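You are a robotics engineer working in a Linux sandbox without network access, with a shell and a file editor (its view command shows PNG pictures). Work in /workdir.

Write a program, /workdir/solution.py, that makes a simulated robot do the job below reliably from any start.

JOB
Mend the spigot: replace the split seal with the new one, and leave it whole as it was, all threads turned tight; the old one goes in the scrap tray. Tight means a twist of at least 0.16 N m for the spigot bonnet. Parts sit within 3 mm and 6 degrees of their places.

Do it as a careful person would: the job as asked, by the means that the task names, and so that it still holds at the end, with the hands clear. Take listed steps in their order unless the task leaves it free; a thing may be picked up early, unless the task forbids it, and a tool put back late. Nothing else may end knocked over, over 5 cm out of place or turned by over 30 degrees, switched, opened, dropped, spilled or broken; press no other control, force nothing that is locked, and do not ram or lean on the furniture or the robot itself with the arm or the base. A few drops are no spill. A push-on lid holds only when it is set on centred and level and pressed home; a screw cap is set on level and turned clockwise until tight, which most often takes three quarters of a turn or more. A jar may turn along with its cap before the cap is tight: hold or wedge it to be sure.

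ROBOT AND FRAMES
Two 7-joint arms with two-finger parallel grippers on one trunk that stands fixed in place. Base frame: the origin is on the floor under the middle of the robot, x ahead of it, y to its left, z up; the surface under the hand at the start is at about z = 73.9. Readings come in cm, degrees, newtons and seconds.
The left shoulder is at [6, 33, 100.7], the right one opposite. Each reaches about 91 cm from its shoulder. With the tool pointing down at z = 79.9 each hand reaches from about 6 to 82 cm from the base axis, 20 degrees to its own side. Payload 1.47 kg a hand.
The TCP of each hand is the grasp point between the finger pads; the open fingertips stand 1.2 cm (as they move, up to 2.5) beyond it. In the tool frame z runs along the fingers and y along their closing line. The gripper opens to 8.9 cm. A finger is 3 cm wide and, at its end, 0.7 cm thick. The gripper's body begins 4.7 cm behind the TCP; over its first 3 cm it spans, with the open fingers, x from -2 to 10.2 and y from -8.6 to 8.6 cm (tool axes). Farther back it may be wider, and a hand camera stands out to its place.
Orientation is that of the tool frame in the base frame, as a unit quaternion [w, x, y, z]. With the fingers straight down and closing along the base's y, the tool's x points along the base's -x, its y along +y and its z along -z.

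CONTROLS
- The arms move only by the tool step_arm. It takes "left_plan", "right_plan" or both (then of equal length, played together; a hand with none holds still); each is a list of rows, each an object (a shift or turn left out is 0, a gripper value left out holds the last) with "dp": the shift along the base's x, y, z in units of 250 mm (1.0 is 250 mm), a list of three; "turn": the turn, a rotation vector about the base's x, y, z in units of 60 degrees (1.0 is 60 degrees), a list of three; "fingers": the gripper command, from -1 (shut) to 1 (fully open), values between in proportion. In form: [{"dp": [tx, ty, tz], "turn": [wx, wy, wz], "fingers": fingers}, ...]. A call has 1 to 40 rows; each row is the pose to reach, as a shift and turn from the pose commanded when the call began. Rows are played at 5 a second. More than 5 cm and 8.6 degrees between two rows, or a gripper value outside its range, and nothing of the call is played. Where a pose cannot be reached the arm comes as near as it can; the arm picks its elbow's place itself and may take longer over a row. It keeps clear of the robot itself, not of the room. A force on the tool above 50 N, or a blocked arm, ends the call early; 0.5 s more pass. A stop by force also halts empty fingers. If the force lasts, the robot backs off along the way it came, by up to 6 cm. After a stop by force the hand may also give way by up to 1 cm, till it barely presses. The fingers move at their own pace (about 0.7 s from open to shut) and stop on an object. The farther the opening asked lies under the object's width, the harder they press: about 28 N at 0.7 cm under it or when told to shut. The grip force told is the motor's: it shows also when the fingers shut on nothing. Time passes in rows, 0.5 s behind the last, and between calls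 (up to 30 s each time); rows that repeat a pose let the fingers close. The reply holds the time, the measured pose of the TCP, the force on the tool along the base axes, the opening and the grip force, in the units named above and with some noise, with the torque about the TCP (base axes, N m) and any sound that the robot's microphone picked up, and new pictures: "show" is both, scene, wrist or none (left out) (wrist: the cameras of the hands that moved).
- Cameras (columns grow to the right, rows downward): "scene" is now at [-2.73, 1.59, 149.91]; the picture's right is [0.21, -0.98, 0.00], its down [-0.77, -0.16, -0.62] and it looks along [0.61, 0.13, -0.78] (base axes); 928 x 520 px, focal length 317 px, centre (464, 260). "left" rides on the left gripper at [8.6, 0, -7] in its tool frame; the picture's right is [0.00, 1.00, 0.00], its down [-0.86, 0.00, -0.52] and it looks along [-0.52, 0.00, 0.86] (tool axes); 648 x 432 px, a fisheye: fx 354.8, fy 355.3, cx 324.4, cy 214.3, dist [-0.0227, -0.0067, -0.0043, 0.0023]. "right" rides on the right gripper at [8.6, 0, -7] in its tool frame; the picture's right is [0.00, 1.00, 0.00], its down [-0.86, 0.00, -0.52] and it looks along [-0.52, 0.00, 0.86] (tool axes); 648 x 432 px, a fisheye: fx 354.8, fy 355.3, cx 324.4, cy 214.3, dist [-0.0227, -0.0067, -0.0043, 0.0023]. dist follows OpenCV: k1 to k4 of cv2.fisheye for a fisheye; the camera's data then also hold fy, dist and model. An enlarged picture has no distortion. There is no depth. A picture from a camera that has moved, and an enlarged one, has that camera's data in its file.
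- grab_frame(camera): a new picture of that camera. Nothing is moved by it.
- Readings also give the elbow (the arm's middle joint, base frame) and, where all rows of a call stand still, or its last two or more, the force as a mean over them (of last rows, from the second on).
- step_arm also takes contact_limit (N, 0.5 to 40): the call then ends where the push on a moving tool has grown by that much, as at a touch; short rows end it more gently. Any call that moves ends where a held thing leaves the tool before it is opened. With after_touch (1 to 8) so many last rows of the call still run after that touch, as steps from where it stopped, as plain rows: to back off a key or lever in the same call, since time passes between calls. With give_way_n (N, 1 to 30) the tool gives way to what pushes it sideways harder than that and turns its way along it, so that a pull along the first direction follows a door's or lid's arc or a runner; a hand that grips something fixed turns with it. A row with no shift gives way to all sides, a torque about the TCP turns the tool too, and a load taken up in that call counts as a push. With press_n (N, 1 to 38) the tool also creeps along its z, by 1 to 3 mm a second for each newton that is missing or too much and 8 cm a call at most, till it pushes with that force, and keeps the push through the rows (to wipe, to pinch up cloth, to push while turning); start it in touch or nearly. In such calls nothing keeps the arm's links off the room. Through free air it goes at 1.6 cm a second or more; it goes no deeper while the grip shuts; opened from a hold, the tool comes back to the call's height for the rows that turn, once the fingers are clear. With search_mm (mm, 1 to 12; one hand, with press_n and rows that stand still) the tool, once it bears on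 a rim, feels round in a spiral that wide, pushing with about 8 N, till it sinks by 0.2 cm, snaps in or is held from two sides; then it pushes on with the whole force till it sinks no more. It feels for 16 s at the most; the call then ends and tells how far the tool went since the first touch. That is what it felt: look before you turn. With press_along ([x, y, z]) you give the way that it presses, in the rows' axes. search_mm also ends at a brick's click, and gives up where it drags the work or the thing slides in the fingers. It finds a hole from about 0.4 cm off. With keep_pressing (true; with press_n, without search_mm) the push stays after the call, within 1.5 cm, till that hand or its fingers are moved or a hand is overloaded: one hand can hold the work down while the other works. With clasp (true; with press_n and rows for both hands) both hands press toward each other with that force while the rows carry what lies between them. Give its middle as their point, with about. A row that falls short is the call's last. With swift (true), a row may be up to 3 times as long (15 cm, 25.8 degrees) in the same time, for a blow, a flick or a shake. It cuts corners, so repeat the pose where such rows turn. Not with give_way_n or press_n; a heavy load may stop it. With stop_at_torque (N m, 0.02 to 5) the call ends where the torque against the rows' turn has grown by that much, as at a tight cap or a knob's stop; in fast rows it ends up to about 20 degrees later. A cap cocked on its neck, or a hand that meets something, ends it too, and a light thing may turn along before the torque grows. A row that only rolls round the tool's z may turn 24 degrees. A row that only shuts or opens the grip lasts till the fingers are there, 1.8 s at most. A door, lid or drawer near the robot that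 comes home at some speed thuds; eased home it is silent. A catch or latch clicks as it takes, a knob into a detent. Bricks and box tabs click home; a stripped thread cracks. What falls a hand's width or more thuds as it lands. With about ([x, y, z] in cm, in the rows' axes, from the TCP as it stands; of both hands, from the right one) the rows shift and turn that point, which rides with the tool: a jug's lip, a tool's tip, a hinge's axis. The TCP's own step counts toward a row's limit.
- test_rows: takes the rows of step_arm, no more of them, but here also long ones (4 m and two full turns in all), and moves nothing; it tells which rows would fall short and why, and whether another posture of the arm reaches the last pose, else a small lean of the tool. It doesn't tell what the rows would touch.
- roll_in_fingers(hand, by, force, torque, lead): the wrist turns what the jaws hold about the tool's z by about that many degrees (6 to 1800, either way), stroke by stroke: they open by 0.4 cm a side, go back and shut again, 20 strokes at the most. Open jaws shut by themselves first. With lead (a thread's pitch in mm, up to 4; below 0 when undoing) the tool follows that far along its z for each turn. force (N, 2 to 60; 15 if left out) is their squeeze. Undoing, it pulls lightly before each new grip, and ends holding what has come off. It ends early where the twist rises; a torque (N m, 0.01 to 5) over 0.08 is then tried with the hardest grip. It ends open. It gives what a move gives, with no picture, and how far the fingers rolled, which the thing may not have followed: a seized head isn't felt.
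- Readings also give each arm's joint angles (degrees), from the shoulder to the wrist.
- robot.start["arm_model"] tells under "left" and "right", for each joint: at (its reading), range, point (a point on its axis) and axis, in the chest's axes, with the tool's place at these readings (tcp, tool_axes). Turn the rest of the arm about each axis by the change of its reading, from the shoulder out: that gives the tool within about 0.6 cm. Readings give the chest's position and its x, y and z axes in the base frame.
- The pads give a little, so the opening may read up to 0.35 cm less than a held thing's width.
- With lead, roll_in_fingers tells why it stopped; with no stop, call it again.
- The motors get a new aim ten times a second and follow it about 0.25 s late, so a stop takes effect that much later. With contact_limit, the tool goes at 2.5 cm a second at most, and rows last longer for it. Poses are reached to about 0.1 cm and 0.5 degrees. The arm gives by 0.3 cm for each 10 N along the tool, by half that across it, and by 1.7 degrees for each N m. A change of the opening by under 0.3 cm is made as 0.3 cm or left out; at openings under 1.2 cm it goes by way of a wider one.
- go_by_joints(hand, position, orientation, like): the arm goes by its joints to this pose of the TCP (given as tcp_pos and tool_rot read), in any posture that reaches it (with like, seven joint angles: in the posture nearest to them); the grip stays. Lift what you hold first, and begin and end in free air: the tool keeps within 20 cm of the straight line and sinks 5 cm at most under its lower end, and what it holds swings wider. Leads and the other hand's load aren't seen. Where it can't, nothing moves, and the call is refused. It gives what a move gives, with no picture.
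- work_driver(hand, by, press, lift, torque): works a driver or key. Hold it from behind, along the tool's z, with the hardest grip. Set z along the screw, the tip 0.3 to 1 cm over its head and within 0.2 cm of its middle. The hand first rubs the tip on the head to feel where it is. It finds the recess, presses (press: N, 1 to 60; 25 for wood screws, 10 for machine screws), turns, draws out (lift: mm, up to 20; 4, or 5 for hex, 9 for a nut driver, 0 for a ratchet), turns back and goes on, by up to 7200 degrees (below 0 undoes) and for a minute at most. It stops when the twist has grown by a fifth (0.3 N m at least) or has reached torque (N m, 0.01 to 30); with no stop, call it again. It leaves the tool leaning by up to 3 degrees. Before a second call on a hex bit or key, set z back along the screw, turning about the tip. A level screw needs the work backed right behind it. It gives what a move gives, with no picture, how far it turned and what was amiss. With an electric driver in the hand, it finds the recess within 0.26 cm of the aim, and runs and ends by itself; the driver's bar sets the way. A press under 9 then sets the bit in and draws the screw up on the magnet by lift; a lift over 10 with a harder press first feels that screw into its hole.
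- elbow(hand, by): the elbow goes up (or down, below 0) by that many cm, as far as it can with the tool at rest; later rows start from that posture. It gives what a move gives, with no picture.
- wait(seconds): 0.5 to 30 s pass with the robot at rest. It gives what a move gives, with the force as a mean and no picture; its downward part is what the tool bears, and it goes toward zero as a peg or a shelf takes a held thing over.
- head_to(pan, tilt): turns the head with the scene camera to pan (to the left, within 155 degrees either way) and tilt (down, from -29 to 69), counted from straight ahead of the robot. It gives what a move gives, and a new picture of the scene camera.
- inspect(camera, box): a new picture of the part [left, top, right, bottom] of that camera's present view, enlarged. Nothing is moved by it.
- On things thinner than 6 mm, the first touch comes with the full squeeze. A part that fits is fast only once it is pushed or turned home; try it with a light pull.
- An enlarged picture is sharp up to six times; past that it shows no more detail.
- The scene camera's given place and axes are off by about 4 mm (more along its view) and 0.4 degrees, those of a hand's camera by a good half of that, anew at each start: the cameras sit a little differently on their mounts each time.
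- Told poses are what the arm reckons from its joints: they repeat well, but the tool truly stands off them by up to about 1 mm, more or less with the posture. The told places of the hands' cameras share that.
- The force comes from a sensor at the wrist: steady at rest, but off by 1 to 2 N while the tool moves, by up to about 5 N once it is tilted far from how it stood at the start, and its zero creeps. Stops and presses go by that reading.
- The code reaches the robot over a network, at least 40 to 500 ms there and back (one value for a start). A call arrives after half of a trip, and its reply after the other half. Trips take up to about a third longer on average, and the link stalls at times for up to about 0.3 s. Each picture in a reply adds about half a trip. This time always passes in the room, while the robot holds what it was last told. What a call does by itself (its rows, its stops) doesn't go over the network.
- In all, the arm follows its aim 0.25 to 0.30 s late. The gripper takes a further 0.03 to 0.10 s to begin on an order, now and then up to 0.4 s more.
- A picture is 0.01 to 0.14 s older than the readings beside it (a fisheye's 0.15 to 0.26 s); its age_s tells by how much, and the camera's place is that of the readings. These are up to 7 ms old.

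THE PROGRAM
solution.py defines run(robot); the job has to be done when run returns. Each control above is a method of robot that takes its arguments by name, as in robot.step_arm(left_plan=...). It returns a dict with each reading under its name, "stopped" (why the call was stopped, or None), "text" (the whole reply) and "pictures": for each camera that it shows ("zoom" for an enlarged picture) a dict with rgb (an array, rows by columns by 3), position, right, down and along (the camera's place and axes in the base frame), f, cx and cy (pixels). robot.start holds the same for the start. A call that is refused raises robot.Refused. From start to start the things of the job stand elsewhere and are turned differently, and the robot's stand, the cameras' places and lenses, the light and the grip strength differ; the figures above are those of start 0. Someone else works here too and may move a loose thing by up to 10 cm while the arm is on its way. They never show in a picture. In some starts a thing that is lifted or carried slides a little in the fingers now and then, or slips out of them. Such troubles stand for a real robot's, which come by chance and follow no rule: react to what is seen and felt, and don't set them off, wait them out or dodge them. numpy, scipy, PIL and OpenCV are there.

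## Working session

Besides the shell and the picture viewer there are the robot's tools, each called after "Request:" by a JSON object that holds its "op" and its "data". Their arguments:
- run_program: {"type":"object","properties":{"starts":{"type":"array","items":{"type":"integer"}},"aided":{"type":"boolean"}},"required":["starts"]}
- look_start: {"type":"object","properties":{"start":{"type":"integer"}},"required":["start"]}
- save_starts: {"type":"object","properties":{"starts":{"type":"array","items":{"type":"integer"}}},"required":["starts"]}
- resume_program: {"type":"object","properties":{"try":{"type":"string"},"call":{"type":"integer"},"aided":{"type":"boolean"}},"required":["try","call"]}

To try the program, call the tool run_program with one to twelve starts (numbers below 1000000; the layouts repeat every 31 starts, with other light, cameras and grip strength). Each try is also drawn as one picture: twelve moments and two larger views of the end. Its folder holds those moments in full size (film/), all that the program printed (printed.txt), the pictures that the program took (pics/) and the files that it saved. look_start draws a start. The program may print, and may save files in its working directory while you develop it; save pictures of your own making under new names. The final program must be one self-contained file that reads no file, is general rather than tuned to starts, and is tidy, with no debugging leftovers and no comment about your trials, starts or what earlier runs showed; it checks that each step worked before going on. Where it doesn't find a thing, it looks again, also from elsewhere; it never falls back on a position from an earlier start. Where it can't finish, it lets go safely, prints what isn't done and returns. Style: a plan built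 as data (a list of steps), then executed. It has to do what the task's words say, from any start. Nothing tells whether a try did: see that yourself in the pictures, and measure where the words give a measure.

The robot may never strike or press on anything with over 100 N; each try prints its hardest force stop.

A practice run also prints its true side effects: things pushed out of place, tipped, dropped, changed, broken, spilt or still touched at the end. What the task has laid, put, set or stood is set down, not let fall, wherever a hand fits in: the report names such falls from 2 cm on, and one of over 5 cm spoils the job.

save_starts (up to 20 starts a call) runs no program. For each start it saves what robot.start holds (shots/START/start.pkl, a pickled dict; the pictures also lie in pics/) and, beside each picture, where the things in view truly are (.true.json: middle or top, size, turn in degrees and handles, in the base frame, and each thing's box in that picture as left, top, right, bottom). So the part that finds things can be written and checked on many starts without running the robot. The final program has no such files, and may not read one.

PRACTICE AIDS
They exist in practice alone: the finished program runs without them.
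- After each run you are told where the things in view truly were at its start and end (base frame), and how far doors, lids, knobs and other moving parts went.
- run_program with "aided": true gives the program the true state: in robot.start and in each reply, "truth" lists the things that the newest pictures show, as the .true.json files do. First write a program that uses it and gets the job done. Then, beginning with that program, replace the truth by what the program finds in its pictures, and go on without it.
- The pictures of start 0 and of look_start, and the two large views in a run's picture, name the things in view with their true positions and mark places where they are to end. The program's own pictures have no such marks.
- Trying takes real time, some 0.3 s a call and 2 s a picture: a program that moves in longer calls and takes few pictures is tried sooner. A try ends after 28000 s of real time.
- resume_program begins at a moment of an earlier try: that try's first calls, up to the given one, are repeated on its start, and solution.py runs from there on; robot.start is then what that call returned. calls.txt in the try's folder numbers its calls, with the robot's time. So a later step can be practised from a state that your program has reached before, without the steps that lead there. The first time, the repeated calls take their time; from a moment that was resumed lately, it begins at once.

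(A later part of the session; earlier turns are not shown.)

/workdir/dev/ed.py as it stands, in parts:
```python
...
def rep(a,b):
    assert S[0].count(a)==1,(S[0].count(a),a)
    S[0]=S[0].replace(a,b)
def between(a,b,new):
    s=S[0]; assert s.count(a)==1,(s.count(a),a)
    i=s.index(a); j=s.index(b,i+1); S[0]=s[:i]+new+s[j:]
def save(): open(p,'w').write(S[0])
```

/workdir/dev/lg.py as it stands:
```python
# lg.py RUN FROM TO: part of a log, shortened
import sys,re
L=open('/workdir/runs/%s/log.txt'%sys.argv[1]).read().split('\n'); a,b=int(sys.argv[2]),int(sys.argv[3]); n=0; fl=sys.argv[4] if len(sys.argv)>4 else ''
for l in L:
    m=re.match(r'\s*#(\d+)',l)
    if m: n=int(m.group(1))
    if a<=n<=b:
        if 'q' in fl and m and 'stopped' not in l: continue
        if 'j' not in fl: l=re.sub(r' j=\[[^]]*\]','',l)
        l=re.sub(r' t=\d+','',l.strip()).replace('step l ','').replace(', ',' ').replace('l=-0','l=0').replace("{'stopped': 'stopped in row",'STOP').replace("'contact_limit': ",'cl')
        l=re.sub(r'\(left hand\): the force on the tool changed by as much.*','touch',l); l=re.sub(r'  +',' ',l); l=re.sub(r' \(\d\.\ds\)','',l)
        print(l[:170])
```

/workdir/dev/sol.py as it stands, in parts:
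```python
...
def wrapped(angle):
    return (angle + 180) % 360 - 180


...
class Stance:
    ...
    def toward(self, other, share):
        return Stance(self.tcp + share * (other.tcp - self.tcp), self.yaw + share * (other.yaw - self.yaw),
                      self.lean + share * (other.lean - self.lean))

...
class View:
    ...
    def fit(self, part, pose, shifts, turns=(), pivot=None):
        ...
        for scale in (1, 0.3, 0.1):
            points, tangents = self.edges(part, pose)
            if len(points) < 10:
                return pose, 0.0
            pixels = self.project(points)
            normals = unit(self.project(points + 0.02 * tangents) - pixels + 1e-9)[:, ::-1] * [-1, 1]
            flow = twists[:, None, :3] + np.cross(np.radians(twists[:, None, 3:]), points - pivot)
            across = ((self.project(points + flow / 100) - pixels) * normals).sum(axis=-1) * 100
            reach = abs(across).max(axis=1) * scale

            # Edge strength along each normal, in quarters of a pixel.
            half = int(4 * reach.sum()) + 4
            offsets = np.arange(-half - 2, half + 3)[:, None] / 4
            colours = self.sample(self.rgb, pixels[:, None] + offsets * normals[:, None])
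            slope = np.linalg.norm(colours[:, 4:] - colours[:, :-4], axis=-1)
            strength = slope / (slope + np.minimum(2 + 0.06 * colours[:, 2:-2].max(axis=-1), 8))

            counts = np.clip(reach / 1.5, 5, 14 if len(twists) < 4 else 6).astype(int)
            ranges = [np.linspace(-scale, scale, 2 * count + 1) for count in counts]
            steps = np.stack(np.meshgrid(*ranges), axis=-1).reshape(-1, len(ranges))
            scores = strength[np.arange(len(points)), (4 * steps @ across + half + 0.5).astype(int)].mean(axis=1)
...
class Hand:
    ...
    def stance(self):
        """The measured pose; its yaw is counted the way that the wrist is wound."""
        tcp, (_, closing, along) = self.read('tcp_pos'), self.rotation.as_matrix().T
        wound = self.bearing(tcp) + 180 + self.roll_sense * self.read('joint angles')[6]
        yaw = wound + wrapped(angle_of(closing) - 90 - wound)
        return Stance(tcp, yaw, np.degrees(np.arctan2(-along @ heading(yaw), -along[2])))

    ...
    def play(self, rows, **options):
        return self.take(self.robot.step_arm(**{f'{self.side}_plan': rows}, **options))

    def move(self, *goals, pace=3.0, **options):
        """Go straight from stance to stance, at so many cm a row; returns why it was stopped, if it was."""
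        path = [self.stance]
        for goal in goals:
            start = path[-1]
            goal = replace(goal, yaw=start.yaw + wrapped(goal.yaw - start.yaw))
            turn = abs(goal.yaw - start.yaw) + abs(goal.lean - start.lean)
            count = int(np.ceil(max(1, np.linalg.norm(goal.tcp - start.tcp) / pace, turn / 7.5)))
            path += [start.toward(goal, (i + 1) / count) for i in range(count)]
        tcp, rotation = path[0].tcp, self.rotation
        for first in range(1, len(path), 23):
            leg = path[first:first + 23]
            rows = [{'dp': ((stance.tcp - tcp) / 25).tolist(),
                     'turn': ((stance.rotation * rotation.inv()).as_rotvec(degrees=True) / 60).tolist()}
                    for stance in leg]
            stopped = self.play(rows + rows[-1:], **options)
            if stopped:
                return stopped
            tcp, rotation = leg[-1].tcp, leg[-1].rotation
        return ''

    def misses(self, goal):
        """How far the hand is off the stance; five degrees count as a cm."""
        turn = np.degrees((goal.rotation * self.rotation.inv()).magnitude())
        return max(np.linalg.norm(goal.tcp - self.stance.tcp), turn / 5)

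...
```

```bash
cd /workdir; sed -n 1000,1472p dev/sol.py
```

```text
        return pose

    def locate(self, part):
        """Find a loose part, and return its pose as seen from close by."""
        last, aloft, tried = self.bench.loose[part], self.bench.seated(part, 3), []
        for hand in self.hands:
            if apart(hand.stance.tcp, last.base) < 7 and self.recognise(hand, part, last):
                return self.bench.loose[part]
        for guess in self.guesses(part, last, aloft):
            looks = sum(np.linalg.norm(guess.base - place) < 4 for place in tried)
            tried.append(guess.base)
            yaw = WORK_YAW + 110 * looks
            grip = looks < 3 and (self.choose_grip(part, guess, yaw) or self.choose_grip(part, aloft, yaw))
            if grip:
                self.travel(grip.hand, grip.hover, grip.opening)
                if self.recognise(grip.hand, part, guess):
                    return self.bench.loose[part]
        raise Missing(f'the {part.name} is nowhere to be seen')

    def still_there(self, hand, part, pose):
        """Does the hand see the part in this pose?"""
        view = hand.look()
        now, _ = view.fit(part, pose, 0.7 * np.eye(3)[:2])
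        return view.coverage(part, now) > 0.5 and apart(now.base, pose.base) < 0.45

    def close_on(self, part, pose, grip):
        """From above the part, go down round it and shut the fingers; check that they hold it."""
        hand, above = grip.hand, grip.hand.stance
        hand.tare()
        hand.move(grip.beside, grip.stance, pace=0.8, contact_limit=6)
        if hand.misses(grip.stance) < 0.6 and (self.bench.perched(pose) or self.still_there(hand, part, pose)):
            hand.open_to(0)
            least, most = (grip.width - 0.45, grip.width + 0.3) if grip.plain else (0.7, grip.opening - 0.3)
            if least < hand.opening < most:
                hand.load = Load(part, centred(part, hand.stance.to_tool(pose)), hand.opening, grip.stance.lean)
                return
            hand.open_to(grip.opening)
        hand.move(grip.beside.level_at(hand.stance.tcp[2]), above, pace=1.5)
        raise hand.snag(grip.stance, f'the {part.name} was not where the fingers went')

    def rake_out(self, part, pose):
        """Put the shut fingertips on a part that offers no grip, and drag it into the open."""
        obstacles, points = self.bench.obstacles(without=part), part.surface(pose).reshape(-1, 3)
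        gaps = KDTree(obstacles).query
        away = max(tilted([90], 15), key=lambda way: sum(gaps(points + step * way)[0].min() / step
                                                         for step in (0.7, 1.5, 3, 5)))
        choices = []
        for height, yaw, lean in product(np.linspace(0.5, part.length - 0.5, 5), np.arange(0, 360, 30.0), (-28, 0, 28)):
            point, stance = pose.at(height), Stance(np.zeros(3), yaw, lean)
            top = points[apart(points, point) < part.radius + 0.2, 2].max()
            for hand, aside in product(self.hands, (-1, 0, 1)):
                tip = stance.rotation.apply([aside, 0, FINGER_TIP])
                cost = abs(height - part.waist) / 2 + abs(lean) / 15 + abs(aside) + (hand is not self.main)
                choices.append(Choice(cost, hand, stance.shifted(point - tip).level_at(top + stance.overhang), 0,
                                      lift=8, cramped=True))
        choice = cheapest(choices, obstacles)
        if choice is None:
            raise Setback(f'no hand can get at the {part.name}')
        hand = choice.hand
        self.travel(hand, choice.hover)
        hand.open_to(0)
        hand.tare()
        hand.move(choice.stance.shifted(UP), pace=0.8, contact_limit=3)
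        hand.move(choice.stance.shifted(-UP), pace=0.2, contact_limit=3)
        for _ in range(10):
            if np.linalg.norm(hand.force) < 15:
                hand.nudge(0.5 * away + np.clip((hand.force[2] - 4) / 15, -0.3, 0.3) * UP)
        hand.move(hand.stance.level_at(choice.hover.tcp[2]), pace=1.5)
        hand.open_to(FULL_OPENING / 2 + part.radius)

    def approach(self, part):
        """Bring a hand over a loose part; returns the part's pose and the grip to take it in."""
        pose = self.locate(part)
        for _ in range(7):
            grip = self.choose_grip(part, pose)
            if grip is None:
                self.rake_out(part, pose)
                pose = self.locate(part)
                continue
            self.travel(grip.hand, grip.hover, grip.opening)
            before, pose = pose, self.recognise(grip.hand, part, pose)
            if pose is None:
                raise grip.hand.snag(grip.stance, f'the {part.name} is no longer where it was')
            shift, slack = pose.at(part.waist) - before.at(part.waist), 3 if self.bench.perched(pose) else 1
            if np.linalg.norm(shift) < 0.6 * slack and np.linalg.norm(pose.axis - before.axis) < 0.2 * slack:
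                return pose, replace(grip, stance=grip.stance.shifted(shift), plain=grip.plain and pose.axis[2] == 1)
        raise Setback(f'the {part.name} offers no sure grip')

    def pick(self, part):
        """Take a loose part in the best grip that it offers; returns the hand that holds it."""
        pose, grip = self.approach(part)
        hand = grip.hand
        hand.settle(grip.hover)
        self.close_on(part, pose, grip)
        del self.bench.loose[part]
        if self.bench.perched(pose):
            self.pull_off(hand)
        elif grip.plain:
            hand.load.seen, _ = hand.fit_load(hand.look(), hand.load.pose)
        else:
            hand.move(grip.stance.shifted(0.3 * UP), grip.beside.shifted(0.3 * UP), grip.beside.shifted(3 * UP), pace=1)
        return hand

    def placing(self, hand, spot, yaw, lean):
        """The stance in which the held part, or else a finger, just touches down at the spot."""
        part, stance = hand.load.part, Stance(np.zeros(3), yaw, lean)
        pose = stance.from_tool(hand.load.pose)
        below = max(-part.surface(pose)[..., 2].min(), stance.overhang)
        return stance.shifted(spot - pose.at(1.2)).level_at(self.bench.floor(spot) + below)

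    def choose_spot(self, hand, toward):
        """A bare spot nearby for the held part, where it will offer a grip that gets it on."""
        now, load, obstacles = hand.stance, hand.load, self.bench.obstacles()

        def leads_on(choice):
            pose = choice.stance.from_tool(load.pose)
            return pose.upright or cheapest([grip for grip, helps in self.grip_choices(load.part, pose) if helps],
                                            obstacles)

        def awkwardness(spot, room):
            behind = max((spot - self.bench.spigot) @ self.bench.pipe + 6, 0)
            return apart(spot, now.tcp) / 6 + apart(spot, toward) / 10 + 0.6 * max(6.5 - room, 0) + behind / 4

        spots = sorted(((awkwardness(spot, room), spot) for spot, room in self.bench.free_spots()
                        if 47 < apart(spot, self.main.shoulder) < 63 and apart(spot, hand.shoulder) < 66),
                       key=lambda pair: pair[0])
        choices, lean = [], resting_lean(load.pose, load.lean)
        for (cost, spot), turn in product(spots[:60], np.arange(0, 360, 30.0)):
            stance = hand.unwound(self.placing(hand, spot, now.yaw + turn, lean))
            pointing = stance.from_tool(load.pose).axis @ heading(self.main.bearing(spot))
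            cost += abs(stance.yaw - now.yaw) / 60 + 4 * abs(pointing)
            choices.append(Choice(cost, hand, stance, hand.opening))
        return cheapest(choices, obstacles, leads_on)

    def choose_tray_stance(self, hand):
        """A way to set the held part down in the middle of the tray, or None."""
        now, lean, choices = hand.stance, resting_lean(hand.load.pose, hand.load.lean), []
        for turn, tilt in product(np.arange(0, 360, 15.0), (0, 12, 20, 27, 34)):
            stance = hand.unwound(self.placing(hand, self.bench.tray.base, now.yaw + turn, lean + tilt))
            choices.append(Choice(tilt / 10 + abs(stance.yaw - now.yaw) / 120, hand, stance, hand.opening))
        return cheapest(choices, self.bench.obstacles())

    def set_down(self, hand, choose):
        """Carry the held part to the place chosen, look again, lower it till it touches and let it go."""
        for looks in range(4):
            choice = choose()
            if choice is None:
                return False
            arrived = looks and hand.misses(choice.hover) < 2.5
            self.travel(hand, choice.hover)
            if arrived:
                break
            self.look(hand)
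        touched = (hand.move(choice.stance.shifted(1.2 * UP), pace=0.8, contact_limit=4)
                   or hand.move(choice.stance.shifted(-1.0 * UP), pace=0.2, contact_limit=3))
        if not touched or hand.stance.tcp[2] > choice.stance.tcp[2] + 1.8:
            hand.move(choice.hover)
            raise hand.snag(choice.stance, f'the {hand.load.part.name} did not touch down where it should')
        self.let_go(hand, 7)
        return True

    def let_go(self, hand, rise):
        self.bench.loose[hand.load.part] = hand.stance.from_tool(hand.load.pose)
        hand.release()
        hand.move(hand.stance.shifted(rise * UP), pace=1.5)

    def put_by(self, hand, toward):
        if not self.set_down(hand, lambda: self.choose_spot(hand, toward)):
            raise Setback(f'there is no room to set the {hand.load.part.name} down')

    def holder(self):
        return next((hand for hand in self.hands if hand.load), None)

    def fetch(self, part):
        """Get the part upright into the main hand; stand it up or bring it nearer first if need be."""
        for _ in range(6):
            hand = self.holder() or self.pick(part)
            if hand is self.main and hand.load.seen:
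                return hand
            self.put_by(hand, self.bench.middle)
        raise Setback(f'the {part.name} cannot be brought upright')

    def after_slip(self):
        """Let the fallen part come to rest, and note where to look for it."""
        hand = self.holder()
        part, hand.load = hand.load.part, None
        self.bench.loose[part] = Pose(np.array([*hand.stance.tcp[:2], TABLE]), UP)
        hand.open_to(FULL_OPENING / 2 + part.radius)
        self.robot.wait(seconds=1.5)

    # -- at the spigot

    def over_spigot(self, height, yaw=WORK_YAW):
        return Stance(self.bench.spigot + height * UP, yaw)

    def gauge(self, part):
        """Look at a part on the spigot, from other sides too if need be; returns its pose or None."""
        found = None
        for yaw in WORK_YAW + np.array([0, 75, 150]):
            stance = self.over_spigot(part.seat + part.length + 3.5, yaw)
            self.travel(self.main, stance, max(part.width + 2.6, 4.5))
            found = self.bench.on_spigot(self.look(self.main), part) or found
            if self.bench.is_seated(part, found):
                break
        return found

    def pull_off(self, hand):
        """Draw the held part straight up till it is loose."""
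        loose_at = hand.stance.tcp[2] + 1.7
        for _ in range(15):
            if hand.force[2] < -42:
                break
            hand.nudge(0.5 * UP + hand.force * [0.015, 0.015, 0])
            if hand.stance.tcp[2] > loose_at and hand.force[2] > -4:
                return
        hand.ease()
        raise Setback(f'the {hand.load.part.name} does not come off')

    def aligned(self, hand, height):
        """The stance that has the held part upright on the spigot's axis, its base at this height."""
        stance = Stance(np.zeros(3), WORK_YAW, resting_lean(hand.load.pose, 0))
        return stance.shifted(self.bench.spigot + height * UP - stance.from_tool(hand.load.pose).base)

    def lower_on(self, part, first, last):
        """Fetch the part and lower it over what begins at the first height, down to the last."""
        hand = self.fetch(part)
        self.travel(hand, self.aligned(hand, first + 1.8))
        hand.follow_slide()
        hand.tare()
        hand.settle(self.aligned(hand, first + 1), within=0.1)
        goal = self.aligned(hand, last)
        hand.move(goal.shifted(-0.6 * UP), pace=0.3, contact_limit=4)
        if hand.stance.tcp[2] > goal.tcp[2] + 0.35:
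            hand.play([{}] * 5, press_n=9, search_mm=5)
        if hand.stance.tcp[2] > goal.tcp[2] + 0.35:
            hand.ease()
            hand.load.seen = None
            raise Setback(f'the {part.name} does not go on')
        return hand

    def push_home(self, hand, z):
        """Push straight down till the TCP is at this level and stops, or the force is at its limit."""
        for _ in range(30):
            before, force = hand.stance.tcp[2], hand.force
            if force[2] > HARDEST_PUSH - 2:
                break
            if hand.nudge(force * [0.015, 0.015, 0] - min(0.4, (HARDEST_PUSH - force[2]) / 20) * UP):
                break
            if before - 0.05 < hand.stance.tcp[2] < z + 0.15 and force[2] > 15:
                break
        hand.ease()

    def count_as_fitted(self, part):
        del self.bench.loose[part]
        self.bench.fitted.append(part)

    # -- the steps

    def survey(self):
        """Find the spigot, the tray and the new seal."""
        bench, views = self.bench, [View(picture) for picture in self.robot.start['pictures'].values()]
        for view in views:
            bench.notice(view)
        for view in self.views_around(55 * heading(0.0)):
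            views.append(view)
            bonnet = bench.find_upright(views, CLOSED, TABLE + CLOSED.seat)
            seal = bench.find_upright(views, NEW_SEAL, TABLE)
            if bonnet and seal and bench.tray:
                bench.spigot = np.array([*bonnet.base[:2], TABLE])
                bench.loose[NEW_SEAL] = seal
                self.main = min(self.hands, key=lambda hand: apart(hand.shoulder, 0.9 * bench.spigot + 0.1 * bench.middle))
                return
        raise Missing('the spigot, the tray and the new seal are not all to be seen')

    def measure(self):
        """Look at the bonnet from all sides: that fixes the spigot's axis and the camera's mount."""
        bench, hand = self.bench, self.main
        bearing, high = hand.bearing(bench.spigot), CLOSED.seat + CLOSED.length + 4
        self.travel(hand, self.over_spigot(high + 2, bearing + 45).shifted(-5 * heading(bearing)), FULL_OPENING)
        bonnet = bench.find_upright([self.look(hand)], CLOSED, TABLE + CLOSED.seat)
        if bonnet is None:
            raise Setback('the bonnet is not seen from close by')
        bench.spigot = np.array([*bonnet.base[:2], TABLE])

        stances = [self.over_spigot(high, bearing + turn) for turn in (45, 135, 225, 315)]
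        rows, sides, views = [np.diag([0, 0, 4, 4, 4, 4, 4, 4])], [np.zeros(8)], []
        for stance in stances + [self.over_spigot(high - 5.5)]:
            self.travel(hand, stance)
            view = self.look(hand)
            pose, sharpness = view.fit(CLOSED, bench.seated(CLOSED), view.axes * [[0.9], [0.9], [1.2]])
            if sharpness < 0.5:
                raise Setback('the bonnet does not show clearly')
            lever = view.axes @ (pose.at(4.0) - view.origin)
            weight = np.array([30, 30, 8])
            rows.append(np.c_[view.axes[:, :2], -np.eye(3), np.radians(np.cross(np.eye(3), lever))] * weight[:, None])
            sides.append(view.axes @ (pose.base - bench.seated(CLOSED).base) * weight)
            views.append(view)
        errors = np.linalg.lstsq(np.vstack(rows), np.concatenate(sides), rcond=None)[0]
        bench.spigot = bench.spigot + [*errors[:2], 0]
        bench.pipe = bench.find_pipe(views)
        hand.mount = hand.mount + errors[2:]

    def back_off_thread(self, hand):
        """Unscrew the bonnet that is between the fingers, and lift it off."""
        for call in range(6):
            if 'come off' in hand.roll(-1800, force=30 if call < 3 else 55):
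                break
        else:
            hand.open_to(FULL_OPENING)
            raise Setback('the bonnet does not come off its thread')
        hand.load = Load(BONNET, Pose(BONNET.hold * UP, -UP), hand.opening, 0)
        self.bench.fitted = [part for part in self.bench.fitted if part is not BONNET]
        self.bench.loose.pop(BONNET, None)

    def grip_fitted(self, part):
        pose = self.gauge(part)
        if pose is None:
            raise Setback(f'the {part.name} is not seen on the spigot')
        grip = Choice(0, self.main, self.over_spigot(pose.base[2] - TABLE + part.hold), part.width, plain=True)
        self.travel(self.main, grip.stance.level_at(self.main.stance.tcp[2]))
        self.close_on(part, Pose(grip.stance.tcp - part.hold * UP, UP), grip)

    def unscrew(self):
        if BONNET in self.bench.fitted:
            self.grip_fitted(BONNET)
            self.main.load = None
            self.back_off_thread(self.main)

    def draw_out(self, part):
        if part in self.bench.fitted:
            self.grip_fitted(part)
            self.bench.fitted.remove(part)
        if self.main.load:
            self.pull_off(self.main)

    def set_aside(self, part):
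        for _ in range(3):
            if self.holder():
                self.put_by(self.holder(), self.bench.middle)
            if not self.bench.perched(self.locate(part)):
                return
            self.pick(part)
        raise Setback(f'the {part.name} is still on the spigot')

    def scrap(self, part):
        for _ in range(4):
            hand = self.holder()
            if hand and not self.set_down(hand, lambda: self.choose_tray_stance(hand)):
                self.put_by(hand, self.bench.tray.base)
            pose = self.locate(part)
            if self.bench.in_tray(pose.at(part.length / 2), -1) and pose.base[2] < TABLE + 5:
                return
            self.pick(part)
        raise Setback(f'the {part.name} is not in the tray')

    def fit_seal(self, part):
        hand = self.lower_on(part, NECK, NECK - 0.6)
        self.push_home(hand, self.aligned(hand, part.seat).tcp[2])
        self.let_go(hand, 2.2)
        for _ in range(3):
            pose = self.gauge(part)
            if self.bench.is_seated(part, pose):
                return self.count_as_fitted(part)
            if pose is None or pose.base[2] > TABLE + NECK - 0.3:
                break
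            self.travel(hand, self.over_spigot(NECK + part.length + FINGER_TIP + 1))
            hand.open_to(0)
            hand.tare()
            home = self.over_spigot(part.seat + part.length + FINGER_TIP)
            hand.move(home, pace=0.3, contact_limit=4)
            self.push_home(hand, home.tcp[2])
            hand.move(hand.stance.shifted(2 * UP))
        raise Setback(f'the {part.name} is not home in its seat')

    def fit_stem(self, part):
        hand = self.lower_on(part, NEW_SEAL.seat + NEW_SEAL.length, part.seat)
        hand.ease()
        self.let_go(hand, 5)
        if not self.bench.is_seated(part, self.gauge(part)):
            raise Setback(f'the {part.name} does not stand in its place')
        self.count_as_fitted(part)

    def screw_on(self):
        hand = self.lower_on(BONNET, STEM.seat + STEM.length, NECK - 0.2)
        hand.load = None
        self.bench.loose[BONNET] = self.bench.seated(BONNET, 1)
        tight = any('torque asked' in hand.roll(1800, force=30, torque=TIGHTEN_TO) for _ in range(4))
        pose = self.gauge(BONNET)
        if tight and self.bench.is_seated(BONNET, pose):
            return self.count_as_fitted(BONNET)
        if pose and pose.base[2] < TABLE + NECK - 0.35:
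            self.grip_fitted(BONNET)
            hand.load = None
            self.back_off_thread(hand)
        raise Setback('the bonnet did not run down its thread')

    def prove_tight(self):
        """Twist the bonnet once more by hand, and read what it bears."""
        hand = self.main
        self.grip_fitted(BONNET)
        hand.load = None
        idle, borne = hand.read('ft_torque')[2], 0
        for _ in range(20):
            hand.play([{'turn': [0, 0, -1 / 60]}] * 3)
            borne = hand.read('ft_torque')[2] - idle
            if borne > 0.8 * TIGHTEN_TO:
                break
        hand.release()
        if borne < 1.25 * TIGHT:
            hand.roll(720, force=40, torque=TIGHTEN_TO)
            raise Setback('the bonnet was not tight yet')

    def stand_clear(self):
        hand = self.holder()
        if hand:
            self.put_by(hand, self.bench.middle)
        for hand in self.hands:
            self.withdraw(hand)

    def carry_out(self, action, *arguments):
        """Do a step, again after each setback; returns why it could not be done, or None."""
        trouble = None
        for _ in range(ATTEMPTS):
            try:
                action(self, *arguments)
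                return None
            except Missing as error:
                return str(error)
            except (Setback, self.robot.Refused) as error:
                trouble = str(error)
                print(f'Setback: {trouble}.')
                if isinstance(error, Slipped):
                    self.after_slip()
        return trouble


@dataclass(frozen=True)
class Step:
    words: str
    action: callable
    arguments: tuple = ()
    needed: bool = True     # whether the later steps depend on it


PLAN = [
    Step('find the spigot, the tray and the new seal', Job.survey),
    Step('measure the spigot', Job.measure),
    Step('unscrew the bonnet', Job.unscrew),
    Step('set the bonnet aside', Job.set_aside, (BONNET,)),
    Step('lift the stem out', Job.draw_out, (STEM,)),
    Step('set the stem aside', Job.set_aside, (STEM,)),
    Step('pull the split seal out', Job.draw_out, (OLD_SEAL,)),
    Step('put the split seal in the scrap tray', Job.scrap, (OLD_SEAL,), needed=False),
    Step('push the new seal home', Job.fit_seal, (NEW_SEAL,)),
    Step('put the stem back', Job.fit_stem, (STEM,)),
    Step('screw the bonnet on', Job.screw_on),
    Step('check that the bonnet is tight', Job.prove_tight),
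]


def run(robot):
    job, undone = Job(robot), []
    for number, step in enumerate(PLAN):
        trouble = job.carry_out(step.action, *step.arguments)
        if trouble:
            undone.append(f'{step.words} ({trouble})')
            if step.needed:
                undone += [later.words for later in PLAN[number + 1:]]
                break
    trouble = job.carry_out(Job.stand_clear)
    if trouble:
        undone.append(f'clear the hands ({trouble})')
    print('Not done: ' + '; '.join(undone) + '.' if undone else 'The spigot is mended.')
```

```bash
cd /workdir; cat dev/mk.sh; cat dev/harness.py; cat dev/mis3.py; python dev/sm.py 022; python dev/lg.py 022_start16 140 165 j | cut -c1-260
```

```text
#!/bin/bash
# builds solution.py from sol.py + harness (+ optional mischief file)
cd /workdir
{ cat dev/sol.py; cat <<'X'

HEAD = ['survey','measure','unscrew','set_aside','draw_out','scrap','fit_seal','fit_stem','screw_on','prove_tight','stand_clear','locate','pick','rake_out','close_on','set_down','fetch','pull_off','lower_on','push_home','gauge','after_slip','withdraw_','grip_fitted','back_off_thread']
TAIL = [(Job,'choose_grip'),(Job,'choose_spot'),(Job,'choose_tray_stance'),(Hand,'fit_load'),(Bench,'recognise'),(Bench,'on_spigot')]
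X
cat dev/harness.py; [ -n "$1" ] && cat "$1"; } > solution.py
python -c "import ast;ast.parse(open('solution.py').read())" && echo built


# ======================= dev harness =======================
import pickle, time, traceback, functools
np.set_printoptions(precision=2, suppress=True, linewidth=220)
_LOG = open('log.txt', 'w')
_depth = [0]
def log(*a): print('  ' * _depth[0] + ' '.join(str(x) for x in a), file=_LOG, flush=True)
TRUE = {'bonnet': 'spigot bonnet', 'stem': 'spigot stem', 'new seal': 'new seal', 'split seal': 'split seal'}
class Logged:
    def __init__(s, robot):
        s._r = robot; s.start = robot.start; s.Refused = robot.Refused; s.n = 0; s.T = {}; s.pics = []; s.job = None; s.last = robot.start; s.note(robot.start)
    def note(s, r):
        for t in r.get('truth') or []: s.T[t['name']] = t
    def __getattr__(s, name):
        def call(**kw):
            try: r = getattr(s._r, name)(**kw)
            except s._r.Refused as e:
                log('REFUSED', name, e); raise
            s.n += 1; s.note(r)
            if 'left_tcp_pos' in r: s.last = r
            side = 'right' if 'right_plan' in kw or kw.get('hand') == 'right' or kw.get('camera') == 'right' else 'left'
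            q = s.last; w, x, y, z = q[side + '_tool_rot']; M = Rotation.from_quat([x, y, z, w]).as_matrix()
            yaw = angle_of(M[:, 1]) - 90; lean = np.degrees(np.arctan2(-M[:, 2] @ heading(yaw), -M[2, 2]))
            opts = {k: v for k, v in kw.items() if not k.endswith('plan') and k != 'hand'}
            extra = {k: (v[:110] if isinstance(v, str) else v) for k, v in r.items() if not k.startswith(('left', 'right', 'chest', 'head', 'clock', 'text', 'pictures', 'truth')) and v}
            if name == 'wait' and kw['seconds'] < 1: pass
            elif name == 'grab_frame': log('#%d look %s' % (s.n, kw['camera']))
            else: log('#%d %s %s t=%.0f p=%s y=%.0f l=%.0f F=%s T=%.2f o=%.2f j=%s' % (s.n, name[:4], side[0], q['clock'], q[side + '_tcp_pos'], yaw % 360, lean, q[side + '_force'], q[side + '_ft_torque'][2], q[side + '_opening'], [round(a) for a in q[side + '_joint angles']]), opts or '', extra or '')
            for c, p in (r.get('pictures') or {}).items():
                e = dict(p); e['rgb'] = cv2.imencode('.png', p['rgb'])[1]
                h = [h for h in s.job.hands if h.side == side][0]
                s.pics.append(dict(n=s.n, cam=c, pic=e, pos=np.array(q[side + '_tcp_pos']), quat=q[side + '_tool_rot'], opening=q[side + '_opening'], truth=r.get('truth'),
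                                   held=h.load and h.load.part.name, tag=s.tag, mount=h.mount, spigot=s.job.bench.spigot))
            return r
        return call
    tag = ''
def _show(v):
    if isinstance(v, Pose): return 'P(%s %s)' % (v.base, v.axis)
    if isinstance(v, Part): return v.name
    if isinstance(v, Hand): return v.side
    if isinstance(v, Stance): return 'S(%s y%.0f l%.0f)' % (v.tcp, v.yaw, v.lean)
    if isinstance(v, Choice): return 'C(%.1f %s %s w%.1f%s)' % (v.cost, v.hand.side, _show(v.stance), v.width, ' CRAMPED %g' % v.run_in if v.cramped else '')
    if isinstance(v, (tuple, list)): return '(' + ', '.join(_show(x) for x in v) + ')'
    if isinstance(v, (float, np.floating)): return '%.2f' % v
    if isinstance(v, View) or callable(v): return '.'
    return str(v)
_G = [None]
def _trace(cls, name, head=True):
    f = getattr(cls, name)
    @functools.wraps(f)
    def g(self, *a, **k):
        if head: log('>', name, *[_show(x) for x in a]); _depth[0] += 1; _G[0].tag = name
        t = time.process_time()
        try: r = f(self, *a, **k)
        except Exception as e:
            if head: _depth[0] -= 1
            if not getattr(e, 'logged', 0):
                log('!!', name, type(e).__name__, e); e.logged = 1
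                if not isinstance(e, (Setback, Missing, _G[0].Refused)): log(traceback.format_exc()); print('BUG', traceback.format_exc()[-600:])
            raise
        if head: _depth[0] -= 1
        if r is not None or not head:
            part = next((x for x in a if isinstance(x, Part)), None) or next((x.load.part for x in (self, *a) if isinstance(x, Hand) and x.load), None)
            tr = part and _G[0].T.get(TRUE.get(part.name)); txt = ''
            pose = r if isinstance(r, Pose) else r[0] if isinstance(r, tuple) and isinstance(r[0], Pose) else None
            if tr and pose:
                if name == 'fit_load': pose = self.stance.from_tool(pose)
                txt = 'err %s tilt %s' % (pose.at(part.length / 2) - tr['centre'], tr['tilt'])
            log('=', name, '' if head else _show(part) if part else '', _show(r), txt, '(%.1fs)' % (time.process_time() - t) if not head else '')
        return r
    setattr(cls, name, g)
    return f, g
_lk = likeliest
def likeliest(found, least):
    found = list(found); r = _lk(found, least)
    if found:
        sc = sorted(found, key=lambda p: -p[1]); other = [p[1] for p in sc if p[0].axis @ sc[0][0].axis < 0.8 or np.linalg.norm(p[0].base - sc[0][0].base) > 1]
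        log('score %.2f next %.2f least %.2f' % (sc[0][1], max(other, default=0), least))
    return r
_swap = {}
for _n in HEAD:
    if hasattr(Job, _n): _f, _g = _trace(Job, _n); _swap[_f] = _g
for _c, _n in TAIL:
    if hasattr(_c, _n): _trace(_c, _n, False)
PLAN = [replace(s, action=_swap.get(s.action, s.action)) for s in PLAN]
_init = Job.__init__
def _init2(self, robot): _init(self, robot); _G[0].job = self
Job.__init__ = _init2
_run = run
def run(robot):
    _G[0] = g = Logged(robot)
    if 'mischief' in globals(): mischief(g)
    try: _run(g)
    finally:
        b = g.job.bench
        log('END', g.n, 'calls; spigot', b.spigot, 'pipe', b.pipe, 'mount', g.job.main.mount, 'tray', b.tray and _show(b.tray))
        for k in TRUE.values():
            if k in g.T: log(k, g.T[k]['centre'], g.T[k]['tilt'])
        print('calls', g.n, 'time %.0f' % g.last['clock'], 'cpu %.0f' % time.process_time())
        pickle.dump(g.pics, open('pics.pkl', 'wb'))


# ======================= dev mischief: drop the parts into the pocket by the bracket =======================
def mischief(g):
    seed = int(abs(g.start['left_tcp_pos'][0]) * 100 + abs(g.start['right_tcp_pos'][1]) * 1e4) + SALT
    rng = np.random.default_rng(seed)
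    plan = {p.name: p in (BONNET, STEM) and rng.random() < 0.5 for p in (BONNET, STEM, OLD_SEAL, NEW_SEAL)}
    travel = Job.travel
    def t(self, hand, goal, opening=None):
        if hand.load and hand.load.part.name in plan and hand.load.lean == 0:
            part = hand.load.part
            if part in (OLD_SEAL, NEW_SEAL) or plan[part.name] == (NEW_SEAL in self.bench.fitted):
                del plan[part.name]; side = rng.choice([-1, 1])
                spot = self.bench.spigot + [rng.uniform(*XS), side * (part.radius + rng.uniform(*YS)), 0]
                st = Stance(spot, 180 + 90 * side, rng.uniform(-25, 25)); o = self.bench.obstacles()
                if not hand.reaches(st.level_at(88)): st = replace(st, yaw=180 - 90 * side)
                st = st.level_at(next(z for z in np.arange(TABLE + 8, TABLE + 30, 0.5) if self.passes(hand, st.level_at(z), o)))
                log('MISCHIEF drop', part.name, _show(st), 'rel', st.tcp - self.bench.spigot)
                self.cross(hand, st)
                load, hand.load = hand.load, None
                hand.open_to(hand.opening + 1.5); hand.load = load
                raise Slipped('dropped on purpose')
        return travel(self, hand, goal, opening)
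    Job.travel = t
SALT, XS, YS = 0, (1.5, 4.5), (0.8, 2.2)
022_start5 300 calls pipe  [ 1.   -0.01  0.   ] Fmax 26 Tmax 0.29 err [0.21 0.18 0.07] spig #51:.64/.54 #71:.60/.20 #88:.55/.46 #90:.55/.47 #95:.63/.46 #110:.64/.47 #114:.66/.48 #117:.67/.48 #130:.62/.53 #135:.53/.38 #151:.65/.45 #154:.66/.47 #190:.60/.20 #192:.61/.21 load min 0.55 elbows 3
      #30 MISCHIEF drop bonnet S([62.54 -2.99 95.  ] y270 l-19) rel [ 2.53 -3.02 21.  ]
      #32 !! set_down Slipped dropped on purpose
      #81 MISCHIEF drop split seal S([61.7   2.24 90.  ] y270 l-13) rel [ 1.69  2.2  16.  ]
      #84 !! set_down Slipped dropped on purpose
      #123 MISCHIEF drop new seal S([63.06  2.79 90.  ] y270 l-8) rel [ 3.04  2.75 16.  ]
      #126 !! lower_on Slipped dropped on purpose
      #198 MISCHIEF drop stem S([63.65 -2.54 90.  ] y90 l19) rel [ 3.63 -2.58 16.  ]
      #200 !! lower_on Slipped dropped on purpose
022_start8 416 calls pipe  [ 1.   -0.03  0.   ] Fmax 24 Tmax 0.30 err [0.12 0.1  0.12] spig #60:.51/.42 #68:.45/.38 #68:.45/.38 #77:.60/.32 #93:.55/.35 #95:.53/.34 #100:.52/.30 #104:.53/.28 #106:.52/.28 #125:.64/.35 #129:.54/.32 #135:.54/.30 #137:.53/.32 #140:.59/.30 load min 0.64 elbows 6
      #54 MISCHIEF drop stem S([61.63 16.93 91.  ] y90 l-19) rel [ 1.68 -3.09 17.  ]
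      #56 !! set_down Slipped dropped on purpose
      #86 MISCHIEF drop split seal S([64.37 22.1  90.  ] y270 l-6) rel [ 4.43  2.09 16.  ]
      #89 !! set_down Slipped dropped on purpose
      #102 !! close_on Setback the split seal was not where the fingers went
      #133 !! close_on Setback the split seal was not where the fingers went
      #169 MISCHIEF drop new seal S([63.9  22.83 90.  ] y270 l8) rel [ 3.96  2.82 16.  ]
      #172 !! lower_on Slipped dropped on purpose
022_start10 414 calls pipe  [ 1.   -0.01  0.   ] Fmax 21 Tmax 0.27 err [0.16 0.11 0.09] spig #59:.66/.66 #59:.66/.66 #80:.64/.19 #98:.44/.30 #98:.44/.30 #100:.45/.30 #105:.63/.36 #120:.64/.31 #127:.52/.38 #130:.61/.42 #143:.58/.43 #149:.58/.33 #164:.62/.28 #182:.65/.41 load min 0.65 elbows 4
      #31 MISCHIEF drop bonnet S([67.1   6.98 95.  ] y90 l17) rel [ 2.11 -3.02 21.  ]
      #34 !! set_down Slipped dropped on purpose
      #91 MISCHIEF drop split seal S([67.96  7.14 90.  ] y270 l-16) rel [ 2.97 -2.85 16.  ]
      #94 !! set_down Slipped dropped on purpose
      #136 MISCHIEF drop new seal S([68.   12.75 90.  ] y90 l16) rel [ 3.01  2.75 16.  ]
      #139 !! set_down Slipped dropped on purpose
      #226 MISCHIEF drop stem S([68.69 12.89 91.  ] y270 l-14) rel [ 3.7  2.9 17. ]
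      #229 !! lower_on Slipped dropped on purpose
022_start12 322 calls pipe  [ 1.   -0.03  0.   ] Fmax 23 Tmax 0.32 err [0.12 0.1  0.11] spig #60:.65/.24 #76:.54/.37 #78:.53/.36 #82:.59/.46 #97:.67/.45 #100:.66/.49 #102:.65/.48 #115:.64/.53 #120:.65/.48 #155:.38/.30 #155:.38/.30 #155:.62/.22 #157:.38/.30 #157:.38/.30 load min 0.63 elbows 3
      #70 MISCHIEF drop split seal S([68.49 11.57 90.  ] y90 l3) rel [ 3.45 -3.37 16.  ]
      #72 !! set_down Slipped dropped on purpose
      #108 MISCHIEF drop new seal S([67.89 18.02 90.  ] y270 l22) rel [ 2.85  3.08 16.  ]
      #111 !! lower_on Slipped dropped on purpose
      #163 MISCHIEF drop stem S([67.87 11.69 90.  ] y90 l4) rel [ 2.83 -3.26 16.  ]
      #165 !! lower_on Slipped dropped on purpose
      #250 MISCHIEF drop bonnet S([67.8  18.17 95.  ] y270 l-13) rel [ 2.76  3.23 21.  ]
      #253 !! lower_on Slipped dropped on purpose
022_start14 249 calls pipe  [1. 0. 0. ] Fmax 27 Tmax 0.06 err [0.08 0.12 0.08] spig #1:.77/.74 #1:.66/.61 #60:.61/.22 #77:.62/.38 #79:.62/.37 #83:.65/.42 #99:.57/.42 #103:.67/.48 #122:.66/.38 #158:.64/.40 #173:.59/.34 #191:.59/.40 #195:.67/.47 #229:.60/.23 load min 0.62 elbows 2
      #71 MISCHIEF drop split seal S([56.82 12.3  90.  ] y90 l4) rel [ 1.82 -2.71 16.  ]
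      #73 !! set_down Slipped dropped on purpose
      #112 MISCHIEF drop new seal S([58.53 11.62 89.  ] y90 l23) rel [ 3.53 -3.39 15.  ]
      #114 !! lower_on Slipped dropped on purpose
      #128 !! set_down Slipped the new seal slipped out of the fingers
      #237 MISCHIEF drop stem S([58.33 17.96 91.  ] y270 l-16) rel [ 3.33  2.95 17.  ]
      #240 !! lower_on Slipped dropped on purpose
      #249 !! recognise error OpenCV(4.12.0) /io/opencv/modules/imgproc/src/imgwarp.cpp:1713: error: (-215:Assertion fail
022_start16 164 calls pipe  [1. 0. 0. ] Fmax 6 Tmax 0.15 err [0.1  0.09 0.08] spig #1:.74/.71 #60:.68/.62 #60:.68/.62 #82:.64/.21 #98:.49/.32 #102:.60/.35 #105:.61/.37 #121:.64/.33 #124:.33/.31 #124:.34/.33 #131:.67/.48 #153:.64/.37 #158:.61/.36 #160:.60/.36 load min 0.69 elbows 5
      #30 MISCHIEF drop bonnet S([72.14  6.3  95.  ] y270 l-14) rel [ 2.12 -3.72 21.  ]
      #32 !! set_down Slipped dropped on purpose
      #92 MISCHIEF drop split seal S([71.87 12.9  90.  ] y90 l23) rel [ 1.85  2.88 16.  ]
      #94 !! set_down Slipped dropped on purpose
      #137 MISCHIEF drop new seal S([71.63  7.9  90.  ] y270 l-22) rel [ 1.62 -2.12 16.  ]
      #140 !! lower_on Slipped dropped on purpose
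      #156 REFUSED step_arm row 1 steps farther than a row can; nothing moved
      #156 !! rake_out Refused row 1 steps farther than a row can; nothing moved
#140 p=[71.61 7.89 90.02] y=270 l=-23 F=[0.1 -0.4 0.2] T=-0.04 o=3.00 j=[28 50 -25 61 43 72 88] {'heard': 'thud'}
!! lower_on Slipped dropped on purpose
> after_slip
#141 p=[71.61 7.9 90.02] y=270 l=-23 F=[-0.1 -0.3 0.1] T=-0.03 o=5.71 j=[28 50 -25 61 43 72 88]
#142 wait l p=[71.61 7.89 90.02] y=270 l=-23 F=[0.0 -0.4 0.2] T=-0.03 o=5.71 j=[28 50 -25 61 43 72 88] {'seconds': 1.5}
> fit_seal new seal
> lower_on new seal 9.05 8.45
> fetch new seal
> pick new seal
> locate new seal
#144 look left
= recognise new seal None
= choose_grip new seal C(15.8 right S([71.61 5.73 77.08] y270 l50) w2.5 CRAMPED 4)
#145 p=[52.5 37.9 104.16] y=300 l=-4 F=[-0.4 -0.1 -0.1] T=-0.01 o=5.71 j=[37 -5 -44 109 0 73 114]
#146 p=[47.98 44.98 106.04] y=307 l=0 F=[-0.5 0.0 0.1] T=-0.02 o=5.71 j=[36 -13 -47 111 -10 78 119]
#147 step r p=[48.0 -44.96 106.0] y=115 l=0 F=[-0.2 0.0 -0.4] T=-0.01 o=3.47 j=[46 -16 -55 110 -13 79 60]
#148 elbo r p=[47.99 -44.96 105.97] y=115 l=0 F=[-0.1 0.0 -0.1] T=0.00 o=3.47 j=[30 -12 -42 111 -8 78 56] {'by': 15}
#149 step r p=[69.96 -1.21 87.91] y=260 l=0 F=[-0.6 0.2 -0.1] T=0.00 o=3.47 j=[28 68 -8 25 8 87 -56]
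#150 step r p=[70.02 -1.26 86.88] y=260 l=0 F=[-0.2 -0.1 -0.5] T=0.00 o=3.47 j=[28 67 -4 30 4 84 -55]
#151 step r p=[71.61 1.71 85.63] y=270 l=50 F=[1.3 0.4 0.8] T=0.15 o=3.47 j=[2 58 26 66 36 51 -97]
#153 look right
score 0.64 next 0.37 least 0.60
score 0.64 next 0.37 least 0.38
= recognise new seal P([72.65 5.86 75.72] [-0.19 0.98 0. ]) err [-0. -0.09 -0.08] tilt 90
= locate P([72.65 5.86 75.72] [-0.19 0.98 0. ]) err [-0. -0.09 -0.08] tilt 90
= choose_grip new seal None
> rake_out new seal P([72.65 5.86 75.72] [-0.19 0.98 0. ])
#154 step r p=[71.58 1.68 85.62] y=270 l=12 F=[0.1 0.1 0.0] T=0.00 o=3.47 j=[24 73 3 23 8 80 -66]
#155 step r p=[71.39 2.0 86.0] y=239 l=6 F=[-0.2 0.2 -0.1] T=-0.01 o=3.47 j=[28 72 -4 22 7 80 -33]
#156 step r p=[71.39 3.1 86.22] y=159 l=9 F=[0.3 0.8 0.1] T=-0.02 o=3.47 j=[34 51 -10 65 15 48 43]
REFUSED step_arm row 1 steps farther than a row can; nothing moved
!! rake_out Refused row 1 steps farther than a row can; nothing moved
> fit_seal new seal
> lower_on new seal 9.05 8.45
> fetch new seal
> pick new seal
> locate new seal
#158 look right
score 0.61 next 0.36 least 0.60
score 0.63 next 0.34 least 0.38
= recognise new seal P([72.59 5.93 75.72] [-0.19 0.98 0. ]) err [-0.06 -0.02 -0.08] tilt 90
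= locate P([72.59 5.93 75.72] [-0.19 0.98 0. ]) err [-0.06 -0.02 -0.08] tilt 90
= choose_grip new seal None
> rake_out new seal P([72.59 5.93 75.72] [-0.19 0.98 0. ])
REFUSED step_arm row 1 steps farther than a row can; nothing moved
!! rake_out Refused row 1 steps farther than a row can; nothing moved
> fit_seal new seal
> lower_on new seal 9.05 8.45
> fetch new seal
> pick new seal
> locate new seal
#160 look right
score 0.60 next 0.36 least 0.60
score 0.62 next 0.34 least 0.38
= recognise new seal P([72.58 5.93 75.72] [-0.16 0.99 0. ]) err [-0.03 -0.01 -0.08] tilt 90
= locate P([72.58 5.93 75.72] [-0.16 0.99 0. ]) err [-0.03 -0.01 -0.08] tilt 90
= choose_grip new seal None
> rake_out new seal P([72.58 5.93 75.72] [-0.16 0.99 0. ])
REFUSED step_arm row 1 steps farther than a row can; nothing moved
!! rake_out Refused row 1 steps farther than a row can; nothing moved
> fit_seal new seal
> lower_on new seal 9.05 8.45
> fetch new seal
> pick new seal
> locate new seal
#162 look right
score 0.61 next 0.36 least 0.60
score 0.63 next 0.34 least 0.38
= recognise new seal P([72.57 5.95 75.72] [-0.16 0.99 0. ]) err [-0.04 0.01 -0.08] tilt 90
= locate P([72.57 5.95 75.72] [-0.16 0.99 0. ]) err [-0.04 0.01 -0.08] tilt 90
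= choose_grip new seal None
> rake_out new seal P([72.57 5.95 75.72] [-0.16 0.99 0. ])
REFUSED step_arm row 1 steps farther than a row can; nothing moved
!! rake_out Refused row 1 steps farther than a row can; nothing moved
> fit_seal new seal
> lower_on new seal 9.05 8.45
> fetch new seal
> pick new seal
> locate new seal
#164 look right
score 0.60 next 0.36 least 0.60
score 0.62 next 0.34 least 0.38
= recognise new seal P([72.58 5.93 75.72] [-0.16 0.99 0. ]) err [-0.03 -0.01 -0.08] tilt 90
= locate P([72.58 5.93 75.72] [-0.16 0.99 0. ]) err [-0.03 -0.01 -0.08] tilt 90
= choose_grip new seal None
> rake_out new seal P([72.58 5.93 75.72] [-0.16 0.99 0. ])
REFUSED step_arm row 1 steps farther than a row can; nothing moved
!! rake_out Refused row 1 steps farther than a row can; nothing moved
> stand_clear
REFUSED step_arm row 1 steps farther than a row can; nothing moved
!! stand_clear Refused row 1 steps farther than a row can; nothing moved
> stand_clear
REFUSED step_arm row 1 steps farther than a row can; nothing moved
!! stand_clear Refused row 1 steps farther than a row can; nothing moved
> stand_clear
REFUSED step_arm row 1 steps farther than a row can; nothing moved
!! stand_clear Refused row 1 steps farther than a row can; nothing moved
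> stand_clear
REFUSED step_arm row 1 steps farther than a row can; nothing moved
!! stand_clear Refused row 1 steps farther than a row can; nothing moved
> stand_clear
REFUSED step_arm row 1 steps farther than a row can; nothing moved
!! stand_clear Refused row 1 steps farther than a row can; nothing moved
> stand_clear
REFUSED step_arm row 1 steps farther than a row can; nothing moved
!! stand_clear Refused row 1 steps farther than a row can; nothing moved
END 164 calls; spigot [70.02 10.02 74. ] pipe [1. 0. 0.] mount [ 0.02 0.14 0.4 -0.02 0.01 0. ] tray P([55.16 11.45 74. ] [0.02 1. 0. ])
spigot bonnet [76.1 -8.4 76.2] 90
spigot stem [64.0 23.9 77.1] 0
new seal [72.3 7.8 75.8] 90
split seal [55.3 10.1 75.7] 90
```

```bash
cd /workdir/dev; cp sol.py sol_v5.py; cat > /tmp/e1.py <<'X'
from ed import *
rep("""            reach = abs(across).max(axis=1) * scale

""", """            reach = abs(across).max(axis=1) * scale
            if not reach.sum() < self.light.shape[1]:
                return pose, 0.0

""")
between("    def move(self, *goals", "    def misses(self, goal):", '''    def move(self, *goals, pace=3.0, **options):
        """Go straight from stance to stance, at so many cm a row; returns why it was stopped, if it was."""
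        start = self.stance
        askew = (start.rotation * self.rotation.inv()).as_rotvec(degrees=True)
        count = int((np.linalg.norm(askew) + 6.5) / 7.5)
        path = [(start.tcp, Rotation.from_rotvec(askew * share, degrees=True) * self.rotation)
                for share in np.linspace(0, 1, count + 1)]
        for goal in goals:
            goal = replace(goal, yaw=start.yaw + wrapped(goal.yaw - start.yaw))
            turn = abs(goal.yaw - start.yaw) + abs(goal.lean - start.lean)
            count = int(np.ceil(max(1, np.linalg.norm(goal.tcp - start.tcp) / pace, turn / 7.5)))
            stances = [start.toward(goal, (i + 1) / count) for i in range(count)]
            path += [(stance.tcp, stance.rotation) for stance in stances]
            start = goal
        for first in range(1, len(path), 23):
            origin, attitude = path[first - 1]
            rows = [{'dp': ((tcp - origin) / 25).tolist(),
                     'turn': ((rotation * attitude.inv()).as_rotvec(degrees=True) / 60).tolist()}
                    for tcp, rotation in path[first:first + 23]]
            stopped = self.play(rows + rows[-1:], **options)
            if stopped:
                return stopped
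        return ''

''')
rep("except (Setback, self.robot.Refused) as error:", "except (Setback, self.robot.Refused, ValueError, cv2.error) as error:")
save()
X
cat ed.py; PYTHONPATH=. python /tmp/e1.py; diff sol_v5.py sol.py; bash mk.sh dev/mis3.py
```

```text
p='/workdir/dev/sol.py'; S=[open(p).read()]
def rep(a,b):
    assert S[0].count(a)==1,(S[0].count(a),a)
    S[0]=S[0].replace(a,b)
def between(a,b,new):
    s=S[0]; assert s.count(a)==1,(s.count(a),a)
    i=s.index(a); j=s.index(b,i+1); S[0]=s[:i]+new+s[j:]
def save(): open(p,'w').write(S[0])
308a309,310
>             if not reach.sum() < self.light.shape[1]:
>                 return pose, 0.0
678c680,684
<         path = [self.stance]
---
>         start = self.stance
>         askew = (start.rotation * self.rotation.inv()).as_rotvec(degrees=True)
>         count = int((np.linalg.norm(askew) + 6.5) / 7.5)
>         path = [(start.tcp, Rotation.from_rotvec(askew * share, degrees=True) * self.rotation)
>                 for share in np.linspace(0, 1, count + 1)]
680d685
<             start = path[-1]
684,685c689,691
<             path += [start.toward(goal, (i + 1) / count) for i in range(count)]
<         tcp, rotation = path[0].tcp, self.rotation
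---
>             stances = [start.toward(goal, (i + 1) / count) for i in range(count)]
>             path += [(stance.tcp, stance.rotation) for stance in stances]
>             start = goal
687,690c693,696
<             leg = path[first:first + 23]
<             rows = [{'dp': ((stance.tcp - tcp) / 25).tolist(),
<                      'turn': ((stance.rotation * rotation.inv()).as_rotvec(degrees=True) / 60).tolist()}
<                     for stance in leg]
---
>             origin, attitude = path[first - 1]
>             rows = [{'dp': ((tcp - origin) / 25).tolist(),
>                      'turn': ((rotation * attitude.inv()).as_rotvec(degrees=True) / 60).tolist()}
>                     for tcp, rotation in path[first:first + 23]]
694d699
<             tcp, rotation = leg[-1].tcp, leg[-1].rotation
1428c1433
<             except (Setback, self.robot.Refused) as error:
---
>             except (Setback, self.robot.Refused, ValueError, cv2.error) as error:
built
```

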